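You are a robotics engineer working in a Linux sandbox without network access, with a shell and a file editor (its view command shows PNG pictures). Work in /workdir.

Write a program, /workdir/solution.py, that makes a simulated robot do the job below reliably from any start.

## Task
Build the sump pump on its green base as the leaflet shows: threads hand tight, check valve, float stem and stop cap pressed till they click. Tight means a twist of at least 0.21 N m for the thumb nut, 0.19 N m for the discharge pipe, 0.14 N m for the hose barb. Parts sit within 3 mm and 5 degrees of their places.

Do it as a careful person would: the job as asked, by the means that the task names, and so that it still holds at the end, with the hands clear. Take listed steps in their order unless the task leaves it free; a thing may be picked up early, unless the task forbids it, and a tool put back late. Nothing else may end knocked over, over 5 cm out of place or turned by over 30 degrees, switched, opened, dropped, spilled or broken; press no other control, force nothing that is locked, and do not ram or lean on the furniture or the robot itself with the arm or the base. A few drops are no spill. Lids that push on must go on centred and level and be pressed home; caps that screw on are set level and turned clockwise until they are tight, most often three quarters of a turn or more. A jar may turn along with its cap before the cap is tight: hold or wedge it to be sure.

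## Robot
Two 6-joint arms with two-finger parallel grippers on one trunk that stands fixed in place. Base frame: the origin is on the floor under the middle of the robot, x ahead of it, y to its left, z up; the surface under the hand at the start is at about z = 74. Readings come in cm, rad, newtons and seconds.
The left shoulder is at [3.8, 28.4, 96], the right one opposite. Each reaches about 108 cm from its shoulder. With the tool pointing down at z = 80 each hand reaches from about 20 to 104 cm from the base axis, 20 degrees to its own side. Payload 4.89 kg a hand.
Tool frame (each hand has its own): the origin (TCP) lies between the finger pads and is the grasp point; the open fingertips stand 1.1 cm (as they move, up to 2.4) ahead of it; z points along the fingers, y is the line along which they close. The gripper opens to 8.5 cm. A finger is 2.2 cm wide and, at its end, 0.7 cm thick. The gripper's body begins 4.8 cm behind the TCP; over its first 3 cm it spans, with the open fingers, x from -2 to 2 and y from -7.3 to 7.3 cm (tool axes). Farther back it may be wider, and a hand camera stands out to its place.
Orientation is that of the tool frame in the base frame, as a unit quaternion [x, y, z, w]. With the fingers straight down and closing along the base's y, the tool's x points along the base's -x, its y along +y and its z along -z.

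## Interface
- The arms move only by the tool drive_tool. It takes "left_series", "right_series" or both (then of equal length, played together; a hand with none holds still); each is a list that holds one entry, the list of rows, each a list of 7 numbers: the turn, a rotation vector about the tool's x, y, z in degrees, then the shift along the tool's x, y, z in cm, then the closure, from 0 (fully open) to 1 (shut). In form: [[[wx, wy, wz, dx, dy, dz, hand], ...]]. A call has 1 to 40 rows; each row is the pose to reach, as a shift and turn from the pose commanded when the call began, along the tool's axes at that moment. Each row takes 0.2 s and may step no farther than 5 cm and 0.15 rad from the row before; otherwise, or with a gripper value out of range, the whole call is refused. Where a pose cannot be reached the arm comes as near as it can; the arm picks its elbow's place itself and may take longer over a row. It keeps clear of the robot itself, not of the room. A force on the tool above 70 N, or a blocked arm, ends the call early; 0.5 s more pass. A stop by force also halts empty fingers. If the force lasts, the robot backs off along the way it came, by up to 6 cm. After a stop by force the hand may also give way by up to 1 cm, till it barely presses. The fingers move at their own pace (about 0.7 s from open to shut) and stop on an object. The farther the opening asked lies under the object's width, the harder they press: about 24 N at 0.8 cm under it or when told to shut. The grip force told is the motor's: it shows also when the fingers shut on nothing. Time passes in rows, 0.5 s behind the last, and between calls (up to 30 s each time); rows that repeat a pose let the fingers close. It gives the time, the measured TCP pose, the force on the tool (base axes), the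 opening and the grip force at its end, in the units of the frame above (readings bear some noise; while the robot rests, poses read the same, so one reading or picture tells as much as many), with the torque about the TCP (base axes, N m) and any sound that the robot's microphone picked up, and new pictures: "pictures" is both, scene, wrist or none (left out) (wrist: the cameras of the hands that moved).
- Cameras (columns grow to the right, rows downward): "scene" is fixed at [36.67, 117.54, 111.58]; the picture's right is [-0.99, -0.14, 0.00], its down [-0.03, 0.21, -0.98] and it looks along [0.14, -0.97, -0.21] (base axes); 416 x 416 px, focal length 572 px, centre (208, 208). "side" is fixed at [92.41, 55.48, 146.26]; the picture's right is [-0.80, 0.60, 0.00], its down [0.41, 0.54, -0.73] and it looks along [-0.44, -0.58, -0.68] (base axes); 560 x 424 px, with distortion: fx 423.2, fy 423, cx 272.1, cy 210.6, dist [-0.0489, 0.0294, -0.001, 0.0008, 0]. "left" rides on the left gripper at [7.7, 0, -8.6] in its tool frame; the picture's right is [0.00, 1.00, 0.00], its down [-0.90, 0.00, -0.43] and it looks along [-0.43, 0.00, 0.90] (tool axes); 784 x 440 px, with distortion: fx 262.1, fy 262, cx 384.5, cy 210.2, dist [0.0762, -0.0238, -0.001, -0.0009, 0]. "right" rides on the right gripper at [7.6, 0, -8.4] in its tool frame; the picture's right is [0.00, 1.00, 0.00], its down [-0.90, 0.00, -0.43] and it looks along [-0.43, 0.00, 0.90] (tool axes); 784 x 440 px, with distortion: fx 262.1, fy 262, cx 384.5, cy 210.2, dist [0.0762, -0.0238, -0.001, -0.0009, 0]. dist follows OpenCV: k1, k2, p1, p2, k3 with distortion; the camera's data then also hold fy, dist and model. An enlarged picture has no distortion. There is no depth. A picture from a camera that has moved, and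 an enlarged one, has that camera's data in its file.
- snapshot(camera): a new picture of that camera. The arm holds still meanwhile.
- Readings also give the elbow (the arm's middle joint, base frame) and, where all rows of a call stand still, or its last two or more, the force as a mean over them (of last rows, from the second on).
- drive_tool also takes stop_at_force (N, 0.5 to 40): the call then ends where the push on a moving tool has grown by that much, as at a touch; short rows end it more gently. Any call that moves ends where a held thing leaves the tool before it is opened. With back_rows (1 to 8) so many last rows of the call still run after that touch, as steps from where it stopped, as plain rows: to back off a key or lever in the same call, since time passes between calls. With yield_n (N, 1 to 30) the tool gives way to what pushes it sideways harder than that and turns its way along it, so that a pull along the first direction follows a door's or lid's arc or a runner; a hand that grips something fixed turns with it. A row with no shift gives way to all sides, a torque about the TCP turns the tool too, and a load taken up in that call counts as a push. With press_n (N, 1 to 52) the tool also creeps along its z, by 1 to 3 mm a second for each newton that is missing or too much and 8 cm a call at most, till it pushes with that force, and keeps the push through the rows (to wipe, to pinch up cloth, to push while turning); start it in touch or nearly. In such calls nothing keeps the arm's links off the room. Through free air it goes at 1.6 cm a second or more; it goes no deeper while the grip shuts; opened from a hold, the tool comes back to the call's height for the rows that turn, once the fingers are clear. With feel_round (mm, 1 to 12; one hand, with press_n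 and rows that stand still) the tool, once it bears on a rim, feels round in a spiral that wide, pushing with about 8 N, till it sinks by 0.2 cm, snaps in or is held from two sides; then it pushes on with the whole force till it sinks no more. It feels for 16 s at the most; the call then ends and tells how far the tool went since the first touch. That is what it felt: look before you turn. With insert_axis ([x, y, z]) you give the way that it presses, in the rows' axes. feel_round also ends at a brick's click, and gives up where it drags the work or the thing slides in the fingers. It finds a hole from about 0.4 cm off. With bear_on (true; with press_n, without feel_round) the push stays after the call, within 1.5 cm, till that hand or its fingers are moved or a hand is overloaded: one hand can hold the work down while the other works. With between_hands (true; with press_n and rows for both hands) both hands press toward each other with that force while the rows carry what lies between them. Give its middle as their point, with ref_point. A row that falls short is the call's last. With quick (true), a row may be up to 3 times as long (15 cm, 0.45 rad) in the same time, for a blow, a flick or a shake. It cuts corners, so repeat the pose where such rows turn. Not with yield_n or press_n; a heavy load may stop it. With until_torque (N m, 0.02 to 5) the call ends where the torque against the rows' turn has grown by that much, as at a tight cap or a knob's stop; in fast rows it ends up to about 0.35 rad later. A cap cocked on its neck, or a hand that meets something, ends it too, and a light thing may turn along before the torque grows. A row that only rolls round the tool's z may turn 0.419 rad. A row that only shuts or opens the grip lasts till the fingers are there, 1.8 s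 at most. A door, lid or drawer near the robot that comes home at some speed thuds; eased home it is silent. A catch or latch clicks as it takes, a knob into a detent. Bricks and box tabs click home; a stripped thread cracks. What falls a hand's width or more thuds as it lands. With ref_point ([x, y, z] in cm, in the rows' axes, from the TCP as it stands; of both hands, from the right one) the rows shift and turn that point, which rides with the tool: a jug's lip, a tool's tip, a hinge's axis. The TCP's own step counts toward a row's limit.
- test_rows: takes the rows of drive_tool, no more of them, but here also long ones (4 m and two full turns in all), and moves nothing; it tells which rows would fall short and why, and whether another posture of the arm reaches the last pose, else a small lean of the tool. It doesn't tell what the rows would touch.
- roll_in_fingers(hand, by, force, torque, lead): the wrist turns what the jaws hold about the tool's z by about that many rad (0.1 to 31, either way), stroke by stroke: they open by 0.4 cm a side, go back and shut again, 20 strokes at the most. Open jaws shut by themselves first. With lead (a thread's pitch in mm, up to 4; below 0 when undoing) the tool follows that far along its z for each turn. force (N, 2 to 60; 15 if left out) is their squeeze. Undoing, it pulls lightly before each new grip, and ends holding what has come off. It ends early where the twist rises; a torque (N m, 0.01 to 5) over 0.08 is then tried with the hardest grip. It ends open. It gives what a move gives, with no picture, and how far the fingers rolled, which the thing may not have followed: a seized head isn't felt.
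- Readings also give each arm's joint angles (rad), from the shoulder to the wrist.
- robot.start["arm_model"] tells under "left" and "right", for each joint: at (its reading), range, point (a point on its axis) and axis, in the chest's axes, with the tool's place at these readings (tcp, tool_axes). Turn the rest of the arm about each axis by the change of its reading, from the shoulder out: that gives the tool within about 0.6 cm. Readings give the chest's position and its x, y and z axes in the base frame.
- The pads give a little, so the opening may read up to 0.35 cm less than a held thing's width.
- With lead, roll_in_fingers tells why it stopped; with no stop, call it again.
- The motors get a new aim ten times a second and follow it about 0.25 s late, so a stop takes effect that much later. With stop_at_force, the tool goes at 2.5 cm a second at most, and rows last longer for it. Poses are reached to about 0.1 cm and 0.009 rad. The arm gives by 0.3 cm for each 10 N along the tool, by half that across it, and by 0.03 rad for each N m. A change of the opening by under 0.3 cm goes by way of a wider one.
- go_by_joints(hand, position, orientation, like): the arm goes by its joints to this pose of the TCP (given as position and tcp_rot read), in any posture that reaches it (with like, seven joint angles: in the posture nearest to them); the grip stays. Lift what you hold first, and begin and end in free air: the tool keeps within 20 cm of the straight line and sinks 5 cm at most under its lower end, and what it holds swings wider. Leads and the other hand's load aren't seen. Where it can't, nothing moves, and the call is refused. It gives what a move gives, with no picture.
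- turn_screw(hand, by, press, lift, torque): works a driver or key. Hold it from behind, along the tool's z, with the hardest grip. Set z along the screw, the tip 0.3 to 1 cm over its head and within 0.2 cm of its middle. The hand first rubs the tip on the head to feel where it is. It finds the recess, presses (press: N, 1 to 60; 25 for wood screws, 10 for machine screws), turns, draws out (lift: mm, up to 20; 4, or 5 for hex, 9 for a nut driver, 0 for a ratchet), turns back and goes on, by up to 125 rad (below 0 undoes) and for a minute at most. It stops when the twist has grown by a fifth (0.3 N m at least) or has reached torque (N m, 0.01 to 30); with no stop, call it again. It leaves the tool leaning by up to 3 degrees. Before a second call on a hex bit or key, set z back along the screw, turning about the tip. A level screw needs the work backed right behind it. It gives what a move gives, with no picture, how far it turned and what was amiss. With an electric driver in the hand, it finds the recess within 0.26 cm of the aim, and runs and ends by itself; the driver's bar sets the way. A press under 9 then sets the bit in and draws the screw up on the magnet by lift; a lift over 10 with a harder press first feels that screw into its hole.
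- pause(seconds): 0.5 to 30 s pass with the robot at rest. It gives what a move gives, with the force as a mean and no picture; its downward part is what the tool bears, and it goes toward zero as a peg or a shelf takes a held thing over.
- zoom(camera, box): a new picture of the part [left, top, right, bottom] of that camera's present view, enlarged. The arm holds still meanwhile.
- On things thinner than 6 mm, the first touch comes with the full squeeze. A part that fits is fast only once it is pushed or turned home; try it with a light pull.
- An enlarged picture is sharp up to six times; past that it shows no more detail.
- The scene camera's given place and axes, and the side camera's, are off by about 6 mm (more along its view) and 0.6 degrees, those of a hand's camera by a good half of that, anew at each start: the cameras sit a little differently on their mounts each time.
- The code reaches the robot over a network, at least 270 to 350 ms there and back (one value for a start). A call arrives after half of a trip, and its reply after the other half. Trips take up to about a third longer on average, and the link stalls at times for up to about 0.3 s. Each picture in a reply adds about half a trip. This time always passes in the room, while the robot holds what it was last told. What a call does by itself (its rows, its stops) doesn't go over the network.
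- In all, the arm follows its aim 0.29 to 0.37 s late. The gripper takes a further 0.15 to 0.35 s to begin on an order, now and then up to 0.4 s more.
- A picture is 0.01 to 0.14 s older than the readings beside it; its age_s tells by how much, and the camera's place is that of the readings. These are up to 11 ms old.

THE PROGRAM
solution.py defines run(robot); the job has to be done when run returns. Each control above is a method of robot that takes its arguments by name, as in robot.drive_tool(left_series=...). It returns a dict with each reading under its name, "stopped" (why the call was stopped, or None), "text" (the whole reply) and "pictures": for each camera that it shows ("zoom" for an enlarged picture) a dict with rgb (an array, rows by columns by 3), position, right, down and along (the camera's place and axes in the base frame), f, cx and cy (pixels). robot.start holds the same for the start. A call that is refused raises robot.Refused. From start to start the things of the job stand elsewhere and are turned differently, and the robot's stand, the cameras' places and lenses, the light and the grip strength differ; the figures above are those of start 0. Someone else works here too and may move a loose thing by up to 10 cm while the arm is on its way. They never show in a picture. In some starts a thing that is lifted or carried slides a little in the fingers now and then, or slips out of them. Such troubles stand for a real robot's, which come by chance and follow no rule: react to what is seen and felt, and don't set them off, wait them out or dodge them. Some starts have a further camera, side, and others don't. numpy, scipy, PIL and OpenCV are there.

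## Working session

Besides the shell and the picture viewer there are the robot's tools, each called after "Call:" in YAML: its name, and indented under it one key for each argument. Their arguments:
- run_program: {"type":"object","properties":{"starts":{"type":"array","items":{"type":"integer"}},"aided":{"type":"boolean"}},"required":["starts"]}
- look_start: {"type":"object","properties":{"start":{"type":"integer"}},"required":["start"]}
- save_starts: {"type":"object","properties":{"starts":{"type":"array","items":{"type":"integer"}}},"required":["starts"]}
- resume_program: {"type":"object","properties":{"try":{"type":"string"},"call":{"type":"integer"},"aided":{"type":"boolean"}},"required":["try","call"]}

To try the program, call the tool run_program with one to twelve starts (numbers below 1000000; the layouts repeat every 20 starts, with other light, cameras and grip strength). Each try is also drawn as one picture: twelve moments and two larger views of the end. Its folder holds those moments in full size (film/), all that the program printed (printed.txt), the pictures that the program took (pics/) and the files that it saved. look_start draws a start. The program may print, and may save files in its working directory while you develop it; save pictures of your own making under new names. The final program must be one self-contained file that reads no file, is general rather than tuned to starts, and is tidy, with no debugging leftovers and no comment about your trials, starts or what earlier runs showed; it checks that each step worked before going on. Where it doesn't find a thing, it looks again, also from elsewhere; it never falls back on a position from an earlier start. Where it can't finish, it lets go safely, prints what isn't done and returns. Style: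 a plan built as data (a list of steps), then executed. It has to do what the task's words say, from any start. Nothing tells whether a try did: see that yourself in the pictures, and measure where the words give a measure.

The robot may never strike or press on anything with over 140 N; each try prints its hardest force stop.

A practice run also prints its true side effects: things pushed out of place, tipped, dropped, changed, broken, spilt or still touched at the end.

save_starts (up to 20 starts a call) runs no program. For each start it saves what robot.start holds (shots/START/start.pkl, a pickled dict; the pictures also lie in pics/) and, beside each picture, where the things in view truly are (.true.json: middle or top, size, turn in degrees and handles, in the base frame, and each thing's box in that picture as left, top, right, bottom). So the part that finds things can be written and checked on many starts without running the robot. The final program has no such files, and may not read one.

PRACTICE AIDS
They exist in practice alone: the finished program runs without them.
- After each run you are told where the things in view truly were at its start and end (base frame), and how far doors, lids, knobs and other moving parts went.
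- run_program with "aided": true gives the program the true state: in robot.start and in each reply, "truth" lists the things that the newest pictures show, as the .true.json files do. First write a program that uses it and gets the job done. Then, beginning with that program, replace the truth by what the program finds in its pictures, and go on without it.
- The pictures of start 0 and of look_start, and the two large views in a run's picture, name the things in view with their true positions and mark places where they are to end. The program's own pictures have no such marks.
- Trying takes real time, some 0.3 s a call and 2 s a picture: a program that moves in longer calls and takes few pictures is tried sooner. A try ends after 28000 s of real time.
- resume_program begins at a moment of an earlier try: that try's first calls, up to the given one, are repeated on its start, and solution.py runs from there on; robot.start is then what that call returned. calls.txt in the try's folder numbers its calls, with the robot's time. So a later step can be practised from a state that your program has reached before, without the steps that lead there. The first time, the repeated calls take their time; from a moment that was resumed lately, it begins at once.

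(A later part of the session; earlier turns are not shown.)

```bash
cd /workdir; cat src/c_vision.py src/d_search.py src/e_arm.py
```

```text
# ---------------------------------------------------------------------------------------------
# Vision
# ---------------------------------------------------------------------------------------------

class View:
    """A picture without distortion, and its camera as corrected for the error of the mount."""

    def __init__(self, pic, frame, mount):
        u, _, vt = np.linalg.svd(np.c_[pic["right"], pic["down"], pic["along"]])
        self.told = frame * Pose(pic["position"], u @ vt)
        self.camera = self.told.nudged(mount)
        self.K = np.array([[pic["f"], 0, pic["cx"]], [0, pic.get("fy", pic["f"]), pic["cy"]], [0, 0, 1]])
        self.rgb = cv2.undistort(pic["rgb"], self.K, np.array(pic["dist"])) if "dist" in pic else pic["rgb"]
        self.size = np.array(self.rgb.shape[1::-1])
        self.log = np.log(cv2.GaussianBlur(self.rgb.astype(np.float32), (0, 0), 0.7) + 15)
        self.blockers = []      # the hand that carries the camera
        self.wood = np.median(self.log[::8, ::8], axis=(0, 1))

    def project(self, points, camera=None):
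        p = (camera or self.camera).inv()(points) @ self.K.T
        return p[..., :2] / np.maximum(p[..., 2:], 1e-3)

    def inside(self, uv, margin=2):
        return ((uv > margin) & (uv < self.size - 1 - margin)).all(-1)

    def sample(self, uv):
        uv = uv.astype(np.float32)
        return cv2.remap(self.log, uv[..., 0], uv[..., 1], cv2.INTER_LINEAR, borderMode=cv2.BORDER_REPLICATE)

    def scale(self, point):
        """Pixels for each cm at that point."""
        return self.K[0, 0] / max(self.camera.inv()(point)[2], 1.0)

    def shows(self, points, blockers=()):
        """Which of the points lie in the picture and are not hidden."""
        seen = self.inside(self.project(points))
        rays = points - self.camera.t
        near = 1 - 0.12 / np.linalg.norm(rays, axis=1)
        for thing in [*self.blockers, *blockers]:
            for body in thing.kind.bodies:
                seen &= body.hit(thing.pose.inv()(self.camera.t), rays @ thing.pose.R) > near
        return seen

    def from_above(self, corner, shape, z, cell):
        """The picture laid flat on the level z: rows run along x from corner, columns along y."""
        axes = np.array([[0, cell, corner[0]], [cell, 0, corner[1]], [0, 0, z]]) - np.outer(self.camera.t, UP)
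        return cv2.warpPerspective(self.log, self.K @ self.camera.R.T @ axes, shape[::-1],
                                   flags=cv2.INTER_LINEAR | cv2.WARP_INVERSE_MAP, borderMode=cv2.BORDER_REPLICATE)


class Trace:
    """The visible edges of a model in one view, each with the picture's contrast across it."""

    def __init__(self, view, kind, pose, blockers, reach):
        self.view = view
        self.scale = view.scale(pose(UP * kind.height / 2))
        eye = pose.inv()(view.camera.t)
        pieces = [piece for body in kind.bodies for piece in body.edges(eye, 5 / self.scale)]
        points, along = (np.vstack(column) for column in zip(*pieces))
        own = view.shows(pose(points), [Thing(kind, pose)])
        points, along = points[own], along[own]
        seen = view.shows(pose(points), blockers) if len(points) else np.zeros(0, bool)
        self.points, along = points[seen], along[seen]
        self.uv = view.project(pose(self.points))
        tangent = unit(view.project(pose(self.points + 0.01 * along)) - self.uv)
        self.normal = tangent @ [[0, 1], [-1, 0]]
        self.reach = int(reach * self.scale) + 3
        self.contrast = np.zeros((len(self.points), 2 * self.reach + 1))
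        if len(self.points):
            across = self.uv[:, None] + np.arange(-self.reach - 1, self.reach + 2)[:, None] * self.normal[:, None]
            a, b, c = (view.sample(across + s * tangent[:, None]) for s in (-2, 0, 2))
            mean = (a + b + c) / 3
            self.contrast = np.maximum(np.linalg.norm(mean[:, 2:] - mean[:, :-2], axis=-1) / 2
                                       - np.linalg.norm(a - c, axis=-1)[:, 1:-1] / 4, 0)

    def offsets(self, pose, camera=None):
        """How many pixels each edge point moves across its edge if the model stands at pose."""
        return ((self.view.project(pose(self.points), camera) - self.uv) * self.normal).sum(-1)

    def support(self, offsets):
        """How well the picture bears the edges out, summed, for each row of offsets."""
        index = np.clip(np.rint(offsets).astype(int) + self.reach, 0, 2 * self.reach)
        contrast = self.contrast[np.arange(len(self.points)), index]
        return (contrast / (contrast + 0.04)).sum(-1)

    def nearest(self, spread):
        """Offset and weight of the picture's edge next to each point; spread is in pixels."""
        c = self.contrast
        peak = (c[:, 1:-1] >= c[:, :-2]) & (c[:, 1:-1] > c[:, 2:])
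        where = np.arange(1 - self.reach, self.reach)
        weight = peak * c[:, 1:-1] / (c[:, 1:-1] + 0.03)
        row, best = np.arange(len(c)), (weight * np.exp(-0.5 * (where / spread) ** 2)).argmax(1)
        left, middle, right = (c[row, best + k] for k in range(3))
        return where[best] + 0.5 * (left - right) / np.minimum(left - 2 * middle + right, -1e-6), weight[row, best]

    def agreement(self):
        """The share of the edge points that have an edge of the picture on them."""
        tolerance = max(1.0, 0.035 * self.scale)
        offset, weight = self.nearest(tolerance)
        return float(np.mean((abs(offset) < tolerance) * np.minimum(weight * 2.5, 1))) if len(offset) else 0.0


class Freedom:
    """How a pose may change: by up to three shifts and three turns in the axes of a frame."""

    def __init__(self, pose, spans, frame=None):
        self.pose, self.frame = pose, frame or pose
        self.spans = np.diag(np.array(spans, float))[np.flatnonzero(spans)]
        self.none = np.zeros(len(self.spans))

    def __call__(self, shares):
        return self.frame.nudged(shares @ self.spans) * self.frame.inv() * self.pose


def slide(views, kind, blockers, freedom):
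    """The pose at which the edges match best, searched on a grid over the whole freedom."""
    ways = np.eye(len(freedom.none))
    outer = kind.hoops[:, :3] + np.outer(kind.hoops[:, 3], (1, 0, 0))
    travel = np.array([np.linalg.norm(freedom(way)(outer) - freedom.pose(outer), axis=1).max() for way in ways])
    traces = [Trace(view, kind, freedom.pose, blockers, np.linalg.norm(travel)) for view in views]
    counts = np.clip(travel * max(t.scale for t in traces) / 1.2, 3, 30 if len(ways) < 3 else 10).astype(int)
    shares = np.stack(np.meshgrid(*[np.linspace(-1, 1, 2 * n + 1) for n in counts]), -1).reshape(-1, len(ways))
    support = sum(t.support(shares @ np.array([t.offsets(freedom(0.1 * way)) / 0.1 for way in ways])) for t in traces)
    return freedom(shares[np.argmax(support - 1e-3 * (shares ** 2).sum(1))])


def edge_errors(traces, spread):
    """A function of pose and mount that tells how far the model's edges lie off those in the pictures."""
    aims = [t.nearest(max(1.0, spread * t.scale)) for t in traces]

    def errors(pose, mount=None):
        return np.concatenate([
            weight * np.arcsinh((t.offsets(pose, None if mount is None else t.view.told.nudged(mount)) - aim)
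                                / max(0.5, spread * t.scale / 3))
            for t, (aim, weight) in zip(traces, aims)])

    return errors


def refine(views, kind, blockers, freedom):
    """The pose fitted closely to the edges next to it."""
    x = freedom.none
    for spread in (0.12, 0.06, 0.03):
        errors = edge_errors([Trace(view, kind, freedom(x), blockers, 2 * spread) for view in views], spread)
        x = least_squares(lambda x: np.r_[errors(freedom(x)), 3 * x], x, loss="soft_l1", max_nfev=12).x
    return freedom(x)


def calibrate(views, base):
    """The error of the camera's mount and the pose of the base, from views of it from several sides."""
    spans = np.array([0.3, 0.3, 0.3, 0.008, 0.008, 0.008, 1, 1, 0.3, 0.05])

    def unpack(x):
        return upright(base.t + (x * spans)[6:9], base.yaw + (x * spans)[9]), (x * spans)[:6]

    poses = [slide([view], BASE, [], Freedom(base, (1.2, 1.2, 0, 0, 0, 0), view.camera)) for view in views]
    x = np.zeros(len(spans))
    for spread in (0.15, 0.1, 0.06, 0.03, 0.03):
        errors = edge_errors([Trace(view, BASE, pose, [], 2 * spread) for view, pose in zip(views, poses)], spread)
        x = least_squares(lambda x: np.r_[errors(*unpack(x)), 3 * x], x, loss="soft_l1", max_nfev=12).x
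        pose, mount = unpack(x)
        poses = [pose] * len(views)
        for view in views:
            view.camera = view.told.nudged(mount)
    return pose, mount


def agreement(views, kind, pose, blockers):
    """The share of the model's visible edges that the views bear out, and how many points that is."""
    traces = [Trace(view, kind, pose, blockers, 0.1) for view in views]
    count = sum(len(t.points) for t in traces)
    return sum(t.agreement() * len(t.points) for t in traces) / max(count, 1), count


CELL = 0.1

# Against the wood of the bench, in logs: lightness, red over green, green over blue.
COLOURS = {
    "green": ((-1.5, -1.0, -0.4), (0.5, -0.3, 0.1)),
    "brass": ((-0.9, -0.07, 0.12), (0.9, 0.24, 0.6)),
    "orange": ((-1.2, 0.15, -0.25), (0.4, 0.9, 0.45)),
    "yellow": ((-0.7, -0.15, 0.55), (1.0, 0.2, 1.3)),
    "red": ((-0.9, 0.35, -0.35), (0.6, 1.0, -0.05)),
    "blue": ((-0.9, -0.8, -0.9), (0.4, -0.22, -0.4)),
    "black": ((-1.5, -0.25, -0.35), (-0.1, -0.05, -0.14)),
    "grey": ((-0.7, -0.26, -0.4), (0.5, -0.05, -0.17)),
    "pale": ((-0.5, -0.25, -0.35), (1.3, 0.05, -0.05)),
    "white": ((0.0, -0.25, -0.35), (1.3, -0.02, -0.05)),
}
SHINY = ("brass", "yellow")


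def colour_fit(view, log, colour):
    """From 0 to 1, how well pixels of the view have that colour; glare may be anything shiny."""
    tint = (log - view.wood) @ np.array([[1 / 3, 1, 0], [1 / 3, -1, 1], [1 / 3, 0, -1]], np.float32)
    low, high = COLOURS[colour]
    off = np.maximum(np.maximum(low - tint, tint - high), 0) / (0.25, 0.06, 0.07)
    return np.maximum(np.exp(-0.5 * (off ** 2).sum(-1)), 0.8 * (log[..., 0] > np.log(258)) * (colour in SHINY))


def ring_kernel(radius):
    """A thin ring on the grid with weights that sum to one, and the angle of each cell."""
    n = int(radius / CELL) + 3
    x, y = np.mgrid[-n:n + 1, -n:n + 1]
    ring = np.exp(-0.5 * (np.hypot(x, y) - radius / CELL) ** 2)
    return ring / ring.sum(), np.arctan2(y, x)


def likeness_map(view, kind, corner, shape, foot):
    """For each cell of a level grid, how well the rims and the colour of a part standing there show."""
    rims = np.zeros(shape, np.float32)
    for radius, z in kind.rings:
        flat = view.from_above(corner, shape, foot + z, CELL)
        gx, gy = (cv2.Sobel(flat, cv2.CV_32F, *order, scale=1 / 8) for order in ((0, 1), (1, 0)))
        size = np.sqrt((gx * gx + gy * gy).sum(-1))
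        weight = 1 / ((size + 0.002) * (size + 0.03))
        ring, angle = ring_kernel(radius)
        for field, part in ((gx * gx - gy * gy, np.cos(2 * angle)), (2 * gx * gy, np.sin(2 * angle))):
            rims += cv2.filter2D(field.sum(-1) * weight, -1, ring * part)
    radius, z = kind.patch
    colour = colour_fit(view, view.from_above(corner, shape, foot + z, CELL), kind.colour)
    return rims / len(kind.rings) * (0.15 + cv2.filter2D(colour, -1, ring_kernel(radius)[0]))


def colour_share(views, kind, pose, blockers):
    """How well the part's colour shows where it should."""
    points = pose(circle(0, 0, kind.patch[1], kind.patch[0], 0.2)[0])
    fits = [colour_fit(view, view.sample(view.project(points)[None])[0], kind.colour)[view.shows(points, blockers)]
            for view in views]
    return float(np.mean(np.concatenate(fits))) if sum(map(len, fits)) else 0.0


def lengthwise(view, kind, pose):
    """A long part turned so that it lies along the streak of its colour."""
    turns = [upright(pose.t, yaw) for yaw in np.radians(np.arange(-90, 90, 3))]
    spots = [(x, y, kind.height) for x in (-6.8, -5, -3.5, 3.5, 5, 6.8) for y in (-2, -1, 1, 2)]
    fit = colour_fit(view, view.sample(view.project(np.array([turn(spots) for turn in turns]))), kind.colour)
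    return turns[np.argmax(fit.mean(1))]


def locate(views, kind, pose, blockers, span):
    """A standing part fitted to the views from a guess, and a score from 0 to 1."""
    turn = 0.1 if kind is YOKE else 0
    pose = slide(views, kind, blockers, Freedom(pose, (span, span, 0, 0, 0, turn)))
    pose = refine(views, kind, blockers, Freedom(pose, (0.5, 0.5, 0, 0, 0, turn)))
    share, count = agreement(views, kind, pose, blockers)
    return pose, share * count / (count + 15) * (0.3 + 0.7 * colour_share(views, kind, pose, blockers))


def sightings(views, kind, low, high, bench, blockers):
    """The likeliest places of such a part between two corners on the bench, as (score, thing)."""
    shape = tuple(((np.array(high) - low) / CELL).astype(int))
    foot, guesses = bench + kind.rests_at, []
    for view in views:
        likeness = likeness_map(view, kind, low, shape, foot)
        cells = np.argwhere((likeness == maximum_filter(likeness, 15)) & (likeness > 0.08))
        places = np.c_[low + cells * CELL, np.full(len(cells), foot)]
        shown = view.shows(places + kind.height * UP)
        guesses += [(likeness[tuple(cell)], place, view) for cell, place in zip(cells[shown], places[shown])]
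    found, tried = [], []
    guesses.sort(key=lambda guess: -guess[0])
    for likeness, place, view in guesses:
        if len(tried) < 5 and likeness > 0.45 * guesses[0][0] and all(np.linalg.norm(place - t) > 0.8 for t in tried):
            tried.append(place)
            pose = lengthwise(view, kind, Pose(place)) if kind is YOKE else Pose(place)
            showing = [v for v in views if v.shows(pose([UP * kind.height]))[0]]
            pose, score = locate(showing, kind, pose, blockers, 0.3)
            found.append((score, Thing(kind, pose)))
    return found


# ---------------------------------------------------------------------------------------------
# The arms
# ---------------------------------------------------------------------------------------------

OPEN = 8.5
DOWN = np.diag([-1.0, 1.0, -1.0])


class Trouble(Exception):
    """Something did not go as it should."""


def pointing_down(place, yaw):
    return upright(place, yaw) * Pose(R=DOWN)


def tip_lead(gap):
    """How far the fingertips stand ahead of the TCP at this opening."""
    return np.sqrt(5.7 ** 2 - (gap / 2 - 0.55) ** 2) - 3.28


def hand(gap, camera=False):
    """The gripper at this opening, in the tool frame."""
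    y, tip = gap / 2, tip_lead(gap)
    finger = [((-1.1, y, tip - 3.75), (1.1, y + 0.72, tip)),
              ((-1.1, y, tip - 3.75), (1.1, y + 1.4, tip - 0.6)),
              ((-1.45, y, tip - 4.3), (1.45, y + 1.8, tip - 3.7)),
              ((-1.45, y / 2, tip - 5.4), (1.45, min(y + 3.4, 7.4), tip - 4.2)),
              ((-1.45, 0, tip - 7.0), (1.45, min(y + 4.6, 7.4), tip - 5.4)),
              ((-1.45, 0, -9.3), (1.45, 6.3 + y / 4, tip - 7.0))]
    fixed = [((-2.0, -4.2, -10.0), (2.0, 4.2, -4.8)), ((-3.3, -3.3, -19.0), (3.3, 3.3, -10.0)),
             ((-5.4, -1.6, -11.8), (-3.0, 1.6, -8.2))] + [((3.3, -1.3, -12.5), (9.6, 1.3, -8.2))] * camera
    return Kind("hand", [Slab(np.multiply(a, (1, s, 1)), np.multiply(b, (1, s, 1))) for a, b in finger for s in (-1, 1)]
                + [Slab(a, b) for a, b in fixed])


class Arm:
    """One arm with its gripper and its camera."""

    def __init__(self, robot, side):
        self.robot, self.side = robot, side
        self.sign = 1 if side == "left" else -1
        model = robot.start["arm_model"][side]
        joint = np.array(model["point"])
        across = np.array(model["axis"][1])
        self.shoulder = joint[0] + robot.start["chest position"]
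        self.inset = abs((joint[6] - joint[0]) @ across)
        self.links = sum(np.linalg.norm(np.cross(joint[b] - joint[a], across)) for a, b in ((1, 3), (3, 4)))
        self.wrist = np.linalg.norm((joint[6] - joint[5])[:2]), joint[5][2] - model["tcp"][2]
        self.closure = 0.0
        self.frame = Pose()             # takes this arm's readings into the frame that both arms share
        self.bias = np.zeros(3)         # by how much the tool's place as the camera has it differs from the reading
        self.mount = np.zeros(6)        # error of the camera's mount
        self.wood = None                # colour of the bench in this camera
        self.load = None                # the thing in the fingers, with its pose in the tool frame
        self.lens = robot.start["pictures"][side]
        self.read(robot.start)
        self.aim = self.tool            # the pose last commanded, from which rows count
        self.eye = self.tool.inv() * View(self.lens, self.frame, self.mount).told

    def read(self, reply):
        self.reply = reply
        self.tool = self.frame * Pose(self.get("position") + self.bias, Rot.from_quat(self.get("tcp_rot")).as_matrix())
        self.gap = self.get("finger_gap")
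        return reply

    def get(self, name):
        return self.reply.get(f"{self.side}_{name}")

    @property
    def carried(self):
        """The thing in the fingers, where it now is."""
        return Thing(self.load.kind, self.tool * self.load.pose)

    def heading(self, place):
        """The direction in which the arm points when its wrist is at that place."""
        x, y = (place - self.shoulder)[:2]
        return np.arctan2(y, x) + self.sign * np.arcsin(min(self.inset / np.hypot(x, y), 1))

    def roll(self, pose):
        """The turn of the last joint at that pose."""
        return wrap(pose.yaw - self.heading(pose.t))

    def slack(self, pose):
        """By how much the arm could still stretch at that pose."""
        point = pose.t - self.wrist[1] * pose.R[:, 2]
        heading = self.heading(point)
        across = np.array([-np.sin(heading), np.cos(heading), 0])
        point = point - self.wrist[0] * unit(np.cross(pose.R[:, 2], across))
        return self.links - np.linalg.norm(np.cross(point - self.shoulder, across))

    def within_reach(self, pose):
        """The pose, leant back about the foot of its load as far as the arm needs to reach it."""
        pivot = pose(self.load.pose.t) if self.load else pose.t
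        back = unit(np.cross(pose.t - self.shoulder, UP))
        for lean in np.arange(0, 0.6, 0.01):
            leant = pose.turned(lean * back, pivot)
            if self.slack(leant) > 0.7:
                break
        return leant

    def path(self, a, b, step):
        """Poses for rows from a to b that keep the last joint off its end and the arm within its reach."""
        turn = self.roll(b) + self.heading(b.t) - self.roll(a) - self.heading(a.t)
        lean = Rot.from_matrix(b.R @ a.turned(turn * UP, a.t).R.T).as_rotvec()
        n = 6 * (int(max(np.linalg.norm(b.t - a.t) / step, np.hypot(turn, np.linalg.norm(lean)) / 0.13)) + 1)
        fine = [self.within_reach(a.turned(s * turn * UP, a.t).turned(s * lean, a.t).shifted(s * (b.t - a.t)))
                for s in np.arange(1, n + 1) / n]
        poses = [a]
        for pose, after in zip(fine, fine[1:]):
            if np.linalg.norm(after.t - poses[-1].t) > step or after.angle_to(poses[-1]) > 0.135:
                poses.append(pose)
        return poses[1:] + fine[-1:]

    def drive(self, poses, **options):
        """Plays the poses as rows. Returns why it stopped, or None."""
        while poses:
            rows = []
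            for pose in poses[:40]:
                step = self.aim.inv() * pose
                turn = Rot.from_matrix(step.R).as_rotvec(degrees=True)
                if np.linalg.norm(turn) > 170:
                    break
                rows.append([*turn.tolist(), *step.t.tolist(), float(self.closure)])
            played, poses = [self.aim] + poses[:len(rows)], poses[len(rows):]
            stopped = self.read(self.robot.drive_tool(**{f"{self.side}_series": [rows]}, **options))["stopped"]
            self.aim = played[-1]
            note("err", (self.tool.t - self.aim.t), np.degrees(Rot.from_matrix(self.tool.R @ self.aim.R.T).as_rotvec()))
            if stopped or "press_n" in options:
                self.aim = Pose(self.tool.t, min(played, key=lambda p: np.linalg.norm(p.t - self.tool.t)).R)
                return stopped
        return None

    def move(self, *goals, step=4.0, **options):
        """Goes through the goals on straight lines. Returns why it stopped, or None."""
        poses = [self.aim]
        for goal in goals:
            poses += self.path(poses[-1], goal, step)
        return self.drive(poses[1:] + poses[-1:], **options)

    def go(self, *goals, **options):
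        """A move through free air, which nothing should stop."""
        stopped = self.move(*goals, **options)
        if stopped:
            raise Trouble(f"the {self.side} arm was stopped: {stopped}")

    def settle(self, goal):
        """Goes slowly to a goal close by, and corrects what the arm misses it by."""
        self.go(goal, step=0.5)
        for share in (0.8, 0.5, 0.3):
            miss = self.tool.t - goal.t
            if np.linalg.norm(miss[:2]) < 0.07 and abs(miss[2]) < 0.12:
                break
            self.aim = self.aim.shifted(share * miss)
            self.go(goal)

    def ask_gap(self, gap):
        """Sets the opening for the rows to come."""
        self.closure = np.clip(1 - gap / OPEN, 0, 1)

    def set_gap(self, gap):
        self.ask_gap(gap)
        self.drive([self.aim] * 2)

    def true_eye(self, views):
        """Finds the camera's place on the hand from views with the hand turned in several ways."""
        turns = np.vstack([np.c_[view.read_tool.R, np.eye(3)] for view in views] + [0.3 * np.eye(6)[2]])
        misses = np.concatenate([view.told.t - view.read_tool(self.eye.t) for view in views] + [[0]])
        change, bias = np.linalg.lstsq(turns, misses, rcond=None)[0].reshape(2, 3)
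        note("eye", change, bias, misses - turns @ np.r_[change, bias])
        self.eye, self.bias, self.aim = self.eye.shifted(change), bias, self.aim.shifted(bias)
        self.read(self.reply)

    def picture(self, point, across):
        """An enlarged view of about so many cm round that point."""
        height, width = self.lens["rgb"].shape[:2]
        p = (self.tool * self.eye.nudged(self.mount)).inv()(point)
        half = np.clip(self.lens["f"] * across / 2 / p[2], height / 12, height / 2) * np.array([width / height, 1])
        ray = p[:2] / p[2]
        k1, k2 = self.lens.get("dist", (0, 0))[:2]
        middle = ray * (1 + k1 * (ray @ ray) + k2 * (ray @ ray) ** 2) * self.lens["f"] + (self.lens["cx"], self.lens["cy"])
        middle = np.clip(middle, half, (width, height) - half)
        box = np.rint([*(middle - half), *(middle + half)]).astype(int).tolist()
        view = View(self.robot.zoom(camera=self.side, box=box)["pictures"]["zoom"], self.frame, self.mount)
        view.read_tool, self.tool = self.tool.shifted(-self.bias), view.told * self.eye.inv()
        self.bias = self.tool.t - view.read_tool.t
        view.blockers = [Thing(hand(self.gap), self.tool)]
        self.wood = view.wood = view.wood if self.wood is None else self.wood
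        note_view(self, view)
        return view
```

```bash
cd /workdir; cat src/f_job.py; cat dev/debug.py dev/build.py dev/log.py dev/show.py dev/common.py
```

```text
# ---------------------------------------------------------------------------------------------
# The job
# ---------------------------------------------------------------------------------------------

SURE = 0.33         # the least score at which a part counts as seen
CLEAR = 21.5        # height over the bench at which nothing of the kit is in the way
SPREAD = 1.3        # how much wider than a part the fingers open to take it
STROKE = 9          # a stroke of the wrist on a thread, in steps of 15 degrees
SQUEEZE = 1.2       # how much narrower they are asked to shut


def grip(kind, turn, lean):
    """A pose of the tool that holds a part, in the frame of the part."""
    pads = upright((0, 0, 0), turn) * Pose((0, kind.aside, kind.tips + 0.6 + 1.1 * abs(np.sin(lean))))
    return pads.nudged([0, 0, 0, 0, lean, 0]) * Pose((0, 0, tip_lead(kind.width) - 0.6), DOWN)


class Job:
    def __init__(self, robot):
        self.robot = robot
        self.arms = [Arm(robot, "left"), Arm(robot, "right")]
        self.bench = 74.0
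        self.base = None
        self.loose = []     # the parts that still lie on the bench
        self.built = []     # the parts in their places

    # -- Looking ------------------------------------------------------------------------------

    def around(self, place, reach, but=None):
        """The known things near a place."""
        return [t for t in [self.base, *self.built, *self.loose]
                if t is not but and np.linalg.norm((t.pose.t - place)[:2]) < reach + t.kind.radius]

    def overview(self, arm, x, y):
        """A wide picture of the bench from high above that place."""
        self.travel(arm, pointing_down((x, y, self.bench + 36), -arm.sign * np.pi / 2))
        return arm.picture(arm.tool((0, 0, 36)), 37)

    def find_base(self, arm):
        for x, y in ((58, 5), (70, 15), (50, -10), (50, 30)):
            view = self.overview(arm, x, y)
            found = sightings([view], BASE, np.array([x - 30.0, y - 30.0]), (x + 30, y + 30), self.bench, [])
            score, base = max(found, key=lambda f: f[0], default=(0, None))
            note("base", score, base and base.pose.t)
            if base:
                self.base = base
                return view
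        raise Trouble("the green base is not to be seen")

    def adjust(self, arm):
        """Looks at the base from four sides, to true the arm's camera and to measure the base."""
        centre = self.base.pose(UP * 4)
        for height in (21, 24):
            views = []
            for yaw, lean in ((-90 * arm.sign, 0), (0, 15), (45 * arm.sign, -15), (90 * arm.sign, 0)):
                facing = upright(centre, np.radians(yaw)).nudged([0, 0, 0, 0, -np.radians(lean), 0])
                arm.go(facing * Pose((0, 0, height), DOWN))
                views.append(arm.picture(centre, 19))
            pose, arm.mount = calibrate(views, self.base.pose)
            note("calibrated", pose.t, np.degrees(pose.yaw), arm.mount, agreement(views, BASE, pose, []))
            if agreement(views, BASE, pose, [])[0] > 0.45:
                arm.true_eye(views)
                return pose
        raise Trouble(f"the {arm.side} camera could not be trued on the base")

    def survey(self):
        """Trues both arms on the base and finds the parts."""
        views = []
        for arm in self.arms:
            self.make_way(arm)
            first = self.overview(arm, 58, 5 * arm.sign) if self.base else self.find_base(arm)
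            pose = self.adjust(arm)
            if arm is self.arms[0]:
                self.base.pose, self.bench = pose, pose.t[2]
            arm.frame = self.base.pose * pose.inv()
            arm.tool, arm.aim = arm.frame * arm.tool, arm.frame * arm.aim
            first.camera = arm.frame * first.told.nudged(arm.mount)
            x, y = self.base.pose.t[:2]
            views += [first] + [self.overview(arm, x + dx, y + dy * arm.sign) for dx, dy in ((5, 18), (-12, 20))]
        self.gather(views, [step.kind for step in PLAN])

    def gather(self, views, kinds, near=None):
        """Seeks parts of these kinds in the views, and adds to the loose ones the best that do not overlap."""
        low, high = self.base.pose.t[:2] + (-36, -44), self.base.pose.t[:2] + (24, 38)
        if near is not None:
            low, high = np.maximum(low, near[:2] - 16), np.minimum(high, near[:2] + 16)
        wanted = list(kinds)
        found = [f for kind in dict.fromkeys(kinds)
                 for f in sightings(views, kind, low, high, self.bench, [self.base, *self.built])]
        for score, part in sorted(found, key=lambda f: -f[0]):
            others = np.vstack([t.hoops for t in (self.base, *self.loose)])
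            inside = np.linalg.norm(others[:, :2] - part.pose.t[:2], axis=1) < others[:, 3] + 0.5
            if score > SURE and part.kind in wanted and not inside.any():
                note("found", part.kind.name, round(score, 2), part.pose.t)
                wanted.remove(part.kind)
                self.loose.append(part)
        return not wanted

    def still_there(self, view, part, span):
        """Measures a loose part anew, and tells whether it stands where it stood."""
        pose, score = locate([view], part.kind, part.pose, self.around(part.pose.t, 8, but=part), span)
        note("look", part.kind.name, round(score, 2), pose.t - part.pose.t)
        note_fit(view, part.kind, pose)
        if score > SURE:
            part.pose = pose
        return score > SURE

    def seek(self, kind, near=None):
        """Looks for a part that is not known: first round the place given, then all over the bench."""
        x, y = self.base.pose.t[:2]
        spots = [] if near is None else [near[:2] + d for d in ((0, 0), (-8, 8), (8, -8))]
        for sx, sy in spots + [(x + dx, y + dy) for dy in (-24, -8, 8, 24) for dx in (-16, 6)]:
            arm = self.arms[0 if sy > 0 else 1]
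            self.make_way(arm)
            if self.gather([self.overview(arm, sx, sy)], [kind]):
                return self.loose[-1]
        raise Trouble(f"the {kind.name} is not to be seen")

    # -- Moving -------------------------------------------------------------------------------

    def lifted(self, arm, pose):
        """The pose, raised till the fingers and their load are clear of the kit."""
        lowest = pose(arm.load.pose.t)[2] if arm.load else pose.t[2] - 2.4
        return pose.shifted(UP * max(self.bench + CLEAR - lowest, 0))

    def travel(self, arm, goal):
        """Up, across and to a goal that is clear of the kit."""
        arm.go(self.lifted(arm, arm.aim), goal)

    def park(self, arm):
        rest = pointing_down((45, 52 * arm.sign, self.bench + 36), 0)
        if np.linalg.norm(arm.tool.t - rest.t) > 3:
            self.travel(arm, rest)

    def make_way(self, arm):
        self.park(self.arms[1 - self.arms.index(arm)])

    def strain(self, arm, tool, fingers, hoops, leaflet, rise):
        """How ill a pose suits: for nearness to things, to the end of the reach and to that of the last joint."""
        points = tool(fingers.hoops[:, :3])
        to_leaflet = 0.87 * (leaflet + 0.58 * (points[:, 2] - self.bench) - points[:, 0]).min()
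        room = min(clearance(points, hoops), to_leaflet)
        slack = arm.slack(tool.shifted(rise * UP))
        roll = abs(arm.roll(tool))
        return (max(2.5 - room, 0) ** 2 + 60 * max(0.7 - room, 0) + 0.03 * max(15 - slack, 0) + 40 * max(1.5 - slack, 0)
                + 0.1 * roll + 200 * max(roll - 2.6, 0))

    def choose(self, step, part):
        """The arm, the grip on the part and the pose in which the part is to end."""
        kind, place = part.kind, self.base.pose * Pose(step.at)
        turns = np.arange(0, 2 * np.pi, np.pi if kind is YOKE else np.pi / 12)
        taking, leaving = hand(kind.width + SPREAD, camera=True), hand(kind.width + 0.8, camera=True)
        near_part = np.vstack([t.hoops for t in self.around(part.pose.t, 30, but=part)] + [(0, 0, 0, 0)])
        near_place = np.vstack([t.hoops for t in self.around(place.t, 14, but=part)])
        near_place = near_place[near_place[:, 2] > place.t[2] + kind.tips + step.early + 1.0]
        near_place = np.vstack([near_place[np.linalg.norm(near_place[:, :2] - place.t[:2], axis=1) > 1], (0, 0, 0, 0)])
        leaflet = max(self.base.pose.t[0] + 17.5, part.pose.t[0] + min(kind.radius, 5) + 1.5)
        options = []
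        for arm in self.arms:
            for lean in (0,) if step.how == "screw" or kind.width > kind.height > 0 and kind is not FLOAT else (0, -0.3, 0.3):
                grips = [grip(kind, turn, lean) for turn in turns]
                take = [self.strain(arm, part.pose * g, taking, near_part, leaflet, 2.5) for g in grips]
                leave = [self.strain(arm, place.shifted(step.early * UP) * g, leaving, near_place, leaflet,
                                     step.entry - step.at[2] - step.early + 1.2) for g in grips]
                if step.how == "screw":
                    leave = [max(leave[j - k] for k in range(STROKE + 1))
                             + 200 * max(STROKE * turns[1] - 2.7 - arm.roll(place * g), 0) for j, g in enumerate(grips)]
                aside = 0.02 * max(-arm.sign * part.pose.t[1], 0) + 0.3 * (abs(arm.tool.t[1]) > 48)
                for i, a in enumerate(grips):
                    for j, b in enumerate(grips):
                        if i == j or kind is not MOTOR:
                            turn = abs(arm.roll(part.pose * a) - arm.roll(place * b))
                            options.append((take[i] + leave[j] + 0.15 * turn + 12 * abs(lean) + aside,
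                                            arm, a, place * b * a.inv()))
        cost, arm, hold, seat = min(options, key=lambda option: option[0])
        note("choose", arm.side, round(cost, 2), "take", np.degrees((part.pose * hold).yaw).round(), "leave", np.degrees((seat * hold).yaw).round(), "lean", round(np.pi - hold.tilt, 2), "slack", arm.slack(part.pose * hold).round(1), arm.slack(seat * hold).round(1))
        if cost > 80:
            raise Trouble(f"no hand can get at the {kind.name}")
        return arm, hold, seat

    # -- Taking a part ------------------------------------------------------------------------

    def take(self, step):
        """Grips the part of this step. Returns the arm and the pose in which the part is to end."""
        kind = step.kind
        place = self.base.pose(step.at)
        part = min((p for p in self.loose if p.kind is kind), key=lambda p: np.linalg.norm(p.pose.t - place),
                   default=None) or self.seek(kind)
        arm, hold, seat = self.choose(step, part)
        self.make_way(arm)
        arm.ask_gap(kind.width + SPREAD)
        self.travel(arm, self.lifted(arm, part.pose * hold))
        self.confirm(arm, part, 20, 0.8)
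        arm.go((part.pose * hold).shifted(UP * (kind.height - kind.tips + 2.5)))
        self.confirm(arm, part, 2 * kind.radius + 0.5 * kind.height + 3, 0.3)
        tool = part.pose * hold
        if arm.move(tool.shifted(UP), tool.shifted(0.2 * UP), step=0.5, stop_at_force=5):
            raise Trouble(f"the fingers met something on their way down to the {kind.name}")
        arm.aim = arm.aim.shifted(0.6 * (arm.tool.t - arm.aim.t))
        arm.move(tool, stop_at_force=5)
        arm.set_gap(max(kind.width - SQUEEZE, 0))
        if not (-0.45 < arm.gap - kind.width < 0.3 and self.still_there(self.close_look(arm, part), part, 0.3)):
            arm.set_gap(kind.width + SPREAD)
            raise Trouble(f"the fingers did not shut on the {kind.name}")
        self.loose.remove(part)
        arm.load = Thing(kind, arm.tool.inv() * part.pose)
        note("held", arm.load.pose.t - hold.inv().t)
        return arm, seat

    @staticmethod
    def close_look(arm, thing, margin=3):
        return arm.picture(thing.middle, 2 * thing.kind.radius + 0.6 * thing.kind.height + margin)

    def confirm(self, arm, part, across, span):
        if not self.still_there(arm.picture(part.middle, across), part, span):
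            self.loose.remove(part)
            self.seek(part.kind, part.pose.t)
            raise Trouble(f"the {part.kind.name} was not where it had been")

    # -- Fitting it ---------------------------------------------------------------------------

    def measure_grip(self, arm, view):
        """Looks whether the part has slid in the fingers, and if so measures how it sits now."""
        kind, blockers = arm.load.kind, self.around(arm.tool.t, 8)
        pose = slide([view], kind, blockers, Freedom(arm.carried.pose, (0.2, 0, 0.6, 0, 0, 0), arm.tool))
        pose = refine([view], kind, blockers, Freedom(pose, (0.1, 0.1, 0.1, 0.01, 0.03, 0), arm.tool))
        before, after = (agreement([view], kind, p, blockers)[0] for p in (arm.carried.pose, pose))
        note("in hand", before, after, "moved", (arm.tool.inv() * pose).t - arm.load.pose.t, np.degrees(Rot.from_matrix((arm.tool.inv() * pose).R @ arm.load.pose.R.T).as_rotvec()))
        note_fit(view, kind, arm.carried.pose)
        if after > before + 0.15:
            arm.load.pose = arm.tool.inv() * pose
            note_fit(view, kind, pose)

    def measure_seat(self, arm, view, step, seat):
        """The seat as the work shows it in this view."""
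        target = next((t for t in self.built if t.kind is step.onto), self.base)
        blockers = [arm.carried, *self.around(seat.t, 8, but=target)]
        pose = refine([view], target.kind, blockers, Freedom(target.pose, (0.2, 0.2, 0, 0, 0, 0)))
        share, count = agreement([view], target.kind, pose, blockers)
        note("seat", round(share, 2), count, pose.t - target.pose.t)
        note_fit(view, target.kind, pose, blockers)
        return seat.shifted(pose.t - target.pose.t) if share > SURE and count > 30 else seat

    def bring(self, arm, step, seat):
        """Carries the part to just above its entry. Returns the seat as measured there."""
        self.travel(arm, self.lifted(arm, seat * arm.load.pose.inv()))
        self.measure_grip(arm, self.close_look(arm, arm.carried))
        above = UP * (step.entry - step.at[2] + 1.5)
        arm.go(self.lifted(arm, seat * arm.load.pose.inv()), seat.shifted(above) * arm.load.pose.inv(), step=1.5)
        view = self.close_look(arm, arm.carried, 7)
        self.measure_grip(arm, view)
        return self.measure_seat(arm, view, step, seat)

    def lower(self, arm, step, seat):
        """Lowers the part till it bears where it should."""
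        def at(height):
            return seat.shifted(height * UP) * arm.load.pose.inv()

        arm.settle(at(step.entry - step.at[2] + 0.5))
        note("over", arm.carried.pose.t - seat.t)
        arm.move(at(step.early if step.early else -0.3), step=0.25, stop_at_force=8)
        note("lowered", arm.carried.pose.t - seat.t)
        if (arm.carried.pose.t - seat.t)[2] > step.early + step.catch + 0.3:
            arm.drive([arm.aim] * 3, press_n=12, feel_round=3)
            note("felt", arm.carried.pose.t - seat.t)

    def screw(self, arm, step, seat):
        for _ in range(6):
            arm.read(self.robot.roll_in_fingers(hand=arm.side, by=4 * np.pi, force=20, torque=1.3 * step.torque, lead=1.5))
            arm.aim = arm.tool
            note("rolled", arm.carried.pose.t - seat.t)
            if arm.get("finger_gap") and arm.reply["fingers rolled"] < 12.4:
                break

    def click(self, arm, step, seat):
        for force in (20, 35):
            arm.drive([arm.aim] * 8, press_n=force)
            note("pressed", arm.carried.pose.t - seat.t)
            if "click" in arm.reply["text"]:
                break

    def let_go(self, arm):
        kind = arm.load.kind
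        arm.set_gap(kind.width + 0.8)
        arm.load = None
        arm.go(arm.aim.shifted(UP * 1.5), step=0.5)

    def inspect(self, arm, step, seat):
        """Looks whether the part sits in its place."""
        kind = step.kind
        arm.go(arm.aim.shifted(UP * (kind.height - kind.tips + 2)), step=2)
        view = self.close_look(arm, Thing(kind, seat))
        blockers = self.around(seat.t, 8)
        pose = slide([view], kind, blockers, Freedom(seat, (0, 0, 1.5, 0, 0, 0)))
        pose = refine([view], kind, blockers, Freedom(pose, (0.05, 0.05, 0.3, 0.01, 0.01, 0)))
        note("inspect", agreement([view], kind, pose, blockers), pose.t - seat.t, np.degrees(pose.tilt))
        note_fit(view, kind, pose, blockers)
        self.built.append(Thing(kind, seat))

    def perform(self, step):
        for attempt in range(4):
            try:
                arm, seat = self.take(step)
                break
            except Trouble as trouble:
                note("TROUBLE", trouble)
        seat = self.bring(arm, step, seat)
        self.lower(arm, step, seat)
        if step.how == "screw":
            self.screw(arm, step, seat)
        if step.how == "click":
            self.click(arm, step, seat)
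        self.let_go(arm)
        self.inspect(arm, step, seat)


import pickle, time, base64, zlib, traceback, sys
np.set_printoptions(precision=2, suppress=True, linewidth=200)
DBG = dict(n=0, views=[], fits=[], t0=time.time())
def note(*a):
    print("   ", *[tuple(round(float(v), 2) for v in x) if isinstance(x, tuple) else round(x, 2) if isinstance(x, float) else x for x in a])
def note_view(arm, view):
    view.id = len(DBG['views'])
    DBG['views'].append(dict(side=arm.side, call=DBG['n'], told=(view.told.t, view.told.R), mount=arm.mount.copy(), K=view.K, gap=arm.gap, wood=view.wood,
                             eye=(arm.eye.t, arm.eye.R), png=cv2.imencode('.png', view.rgb)[1].tobytes(), load=arm.load and (arm.load.kind.name, arm.load.pose.t, arm.load.pose.R)))
def note_fit(view, kind, pose, blockers=()):
    DBG['fits'].append((view.id, kind.name, (pose.t.copy(), pose.R.copy()), [(b.kind.name, b.pose.t.copy(), b.pose.R.copy()) for b in blockers]))
class Spy:
    def __init__(self, robot):
        self._r, self.start, self.Refused = robot, robot.start, robot.Refused
    def __getattr__(self, name):
        f = getattr(self._r, name)
        def call(**k):
            t = time.time(); r = f(**k); DBG['n'] += 1
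            side = 'left' if 'left_series' in k or k.get('hand') == 'left' else 'right'
            o = {a: b for a, b in k.items() if 'series' not in a and a not in ('box',)}
            rows = len(k[side + '_series'][0]) if side + '_series' in k else ''
            if name == 'zoom':
                print(f"[{DBG['n']}] zoom v{len(DBG['views'])} ({time.time() - t:.1f}s)")
            else:
                extra = {a: b for a, b in r.items() if not a.startswith(('left', 'right', 'chest', 'stopped')) and a not in ('time_s', 'text', 'pictures', 'stopped', 'truth')}
                lines = [l for l in r['text'].split('\n') if l.strip() and not l.startswith(('left', 'right', 'chest', 'time_s', 'stopped'))]
                print(f"[{DBG['n']}] t={r.get('time_s')} {name[:5]} {side[0]} {rows} {o or ''} p={r.get(side + '_position')} F={r.get(side + '_mean force') or r.get(side + '_contact_force')} M={r.get(side + '_moment')} gap={r.get(side + '_finger_gap')}/{r.get(side + '_finger_force')} {'STOP ' + str(r['stopped']).replace('the force on the tool changed by as much as was asked', 'force').replace('the commanded pose now lies on the row', '').replace('s line, as far along as the tool got', '') if r['stopped'] else ''} {lines or ''} ({time.time() - t:.1f}s)")
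            return r
        return call
def kind_named(name):
    return next(k for k in [BASE] + [s.kind for s in PLAN] if k.name == name)
def freeze(job):
    P = lambda p: (p.t, p.R); T = lambda t: t and (t.kind.name, P(t.pose))
    arms = [{**{k: v for k, v in a.__dict__.items() if k in ('side', 'sign', 'shoulder', 'inset', 'links', 'wrist', 'closure', 'mount', 'wood', 'gap', 'bias')},
             'lens': {k: (v.shape if k == 'rgb' else v) for k, v in a.lens.items()}, 'frame': P(a.frame), 'eye': P(a.eye), 'tool': P(a.tool), 'aim': P(a.aim), 'load': T(a.load)} for a in job.arms]
    return dict(n=DBG['n'], arms=arms, bench=job.bench, base=T(job.base), loose=[T(t) for t in job.loose], built=[T(t) for t in job.built])
def thaw(robot, st):
    T = lambda t: t and Thing(kind_named(t[0]), Pose(*t[1]))
    job = Job.__new__(Job); job.robot = robot; job.arms = []
    for d in st['arms']:
        a = Arm.__new__(Arm); a.__dict__.update(d); a.robot = robot
        a.lens = {**d['lens'], 'rgb': np.zeros(d['lens']['rgb'], np.uint8)}
        a.frame, a.eye, a.tool, a.load = Pose(*d['frame']), Pose(*d['eye']), Pose(*d['tool']), T(d['load'])
        a.aim = Pose(*d.get('aim', d['tool']))
        if robot and robot.start.get(a.side + '_position'): a.read(robot.start)
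        job.arms.append(a)
    job.bench, job.base, job.loose, job.built = st['bench'], T(st['base']), [T(t) for t in st['loose']], [T(t) for t in st['built']]
    DBG['n'] = st['n']
    return job
def run(robot):
    robot = Spy(robot); states = {}
    try:
        if STATE:
            job = thaw(robot, pickle.loads(zlib.decompress(base64.b64decode(STATE))))
        else:
            job = Job(robot); job.survey()
        for k in range(len(job.built), UNTIL):
            states[k] = freeze(job)
            print(f"== step {k} {PLAN[k].kind.name} after call {DBG['n']}, real {time.time() - DBG['t0']:.0f}")
            job.perform(PLAN[k])
        states[len(job.built)] = freeze(job)
        print(f"== end after call {DBG['n']}, real {time.time() - DBG['t0']:.0f}")
    except Exception:
        print(traceback.format_exc()[-600:])
    pickle.dump(dict(states=states, views=DBG['views'], fits=DBG['fits']), open('dbg.pkl', 'wb'))
"""build.py [until=N] [from=runs/xxx:step] [exp=file] | final"""
import sys,glob,pickle,zlib,base64,re
a=dict(x.split('=') if '=' in x else (x,1) for x in sys.argv[1:])
src=''.join(open(f).read() for f in sorted(glob.glob('/workdir/src/*.py')))
if 'final' in a:
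    src=re.sub(r'(?m)^ *note(_view|_fit)?\(.*\n','',src).rstrip()+'\n'
else:
    st=''
    if 'from' in a:
        r,k=a['from'].split(':'); s=pickle.load(open(f'/workdir/runs/{r}/dbg.pkl','rb'))['states'][int(k)]
        st=base64.b64encode(zlib.compress(pickle.dumps(s))).decode(); print('resume',r,'at call',s['n'])
    src+=f"STATE = {st!r}\nUNTIL = {a.get('until',17)}\n"+open('/workdir/dev/debug.py').read()
    if 'exp' in a: src+=open(a['exp']).read()
open('/workdir/solution.py','w').write(src); compile(src,'s','exec')
"""log.py run from_step to_step [v]: compact log"""
import sys,re,glob
L=open(glob.glob(f'/workdir/runs/{sys.argv[1]}*/printed.txt')[0]).read().split('\n')
a,b=int(sys.argv[2]),int(sys.argv[3]); v=len(sys.argv)>4; k=-1
for l in L:
    m=re.match(r'== step (\d+)',l)
    if m: k=int(m[1])
    if not a<=k<=b or l.startswith('    err') and not (v and sys.argv[4]=='e'): continue
    if l.startswith('['):
        if not v and ('zoom' in l or not re.search(r"STOP|roll|press|heard|torque",l)): continue
        l=re.sub(r"; the commanded pose is now the measured one|stopped in |\((left|right) hand\)|'|, ?(?=-?\d)",lambda m:' ' if m[0].startswith(',') else '',l)
        l=l.replace('it sank and bears again, or is held from two sides','SANK').replace('the right tool went since the first touch','went').replace('the left tool went since the first touch','went')
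    print(re.sub(r' +',' ',l)[:330])
"""show.py run ids(comma or a-b) [cols] [scale] [raw]"""
exec(open('/workdir/dev/common.py').read())
D=dbg(sys.argv[1]); ids=[]
for p in sys.argv[2].split(','):
    a=[int(x) for x in p.split('-')]; ids+=list(range(a[0],a[-1]+1))
ims=[]
for i in ids:
    if i>=len(D['views']): continue
    v=toview(D['views'][i]); im=np.ascontiguousarray(v.rgb[...,::-1]); n=0
    for j,name,p,bl in D['fits']:
        if j==i and 'raw' not in sys.argv:
            draw(v,kind_named(name),Pose(*p),[Thing(kind_named(b[0]),Pose(*b[1:])) for b in bl],im,[(255,0,255),(255,255,0),(0,0,255)][n%3]); n+=1
    im=np.ascontiguousarray(im[::-1,::-1][:,100:684]); cv2.putText(im,str(i),(5,25),0,0.8,(0,255,0),2); ims.append(im)
mont(ims,int(sys.argv[3]) if len(sys.argv)>3 else 3,flip=False,scale=float(sys.argv[4]) if len(sys.argv)>4 else 0.8)
import pickle,glob,sys,time
sys.path.insert(0,'/workdir/dev')
from tr import truth,start
from mont import mont
exec(''.join(open(f).read() for f in sorted(glob.glob('/workdir/src/*.py'))))
exec(open('/workdir/dev/debug.py').read())
KINDS=[s.kind for s in PLAN]
def toview(d,mount=None,gap=8.5,frame=Pose()):
    t,R=d['told']; K=d['K']
    rgb=d['rgb'] if 'rgb' in d else cv2.imdecode(np.frombuffer(d['png'],np.uint8),1)
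    v=View(dict(right=R[:,0],down=R[:,1],along=R[:,2],position=t,f=K[0,0],fy=K[1,1],cx=K[0,2],cy=K[1,2],rgb=rgb),frame,d.get('mount',np.zeros(6)) if mount is None else mount)
    v.blockers=[Thing(hand(d.get('gap',gap)),v.told*Pose(*d['eye']).inv())]
    v.side=d['side']; v.id=0; v.wood=d.get('wood',v.wood)
    return v
def draw(view,kind,pose,blockers=(),im=None,col=(255,0,255)):
    im=np.ascontiguousarray(view.rgb[...,::-1]) if im is None else im
    t=Trace(view,kind,pose,blockers,0.1)
    for u in t.uv: cv2.circle(im,tuple(np.rint(u*8).astype(int)),6,col,-1,cv2.LINE_AA,3)
    return im
def dbg(run): return pickle.load(open(glob.glob(f'/workdir/runs/{run}*/dbg.pkl')[0],'rb'))
```

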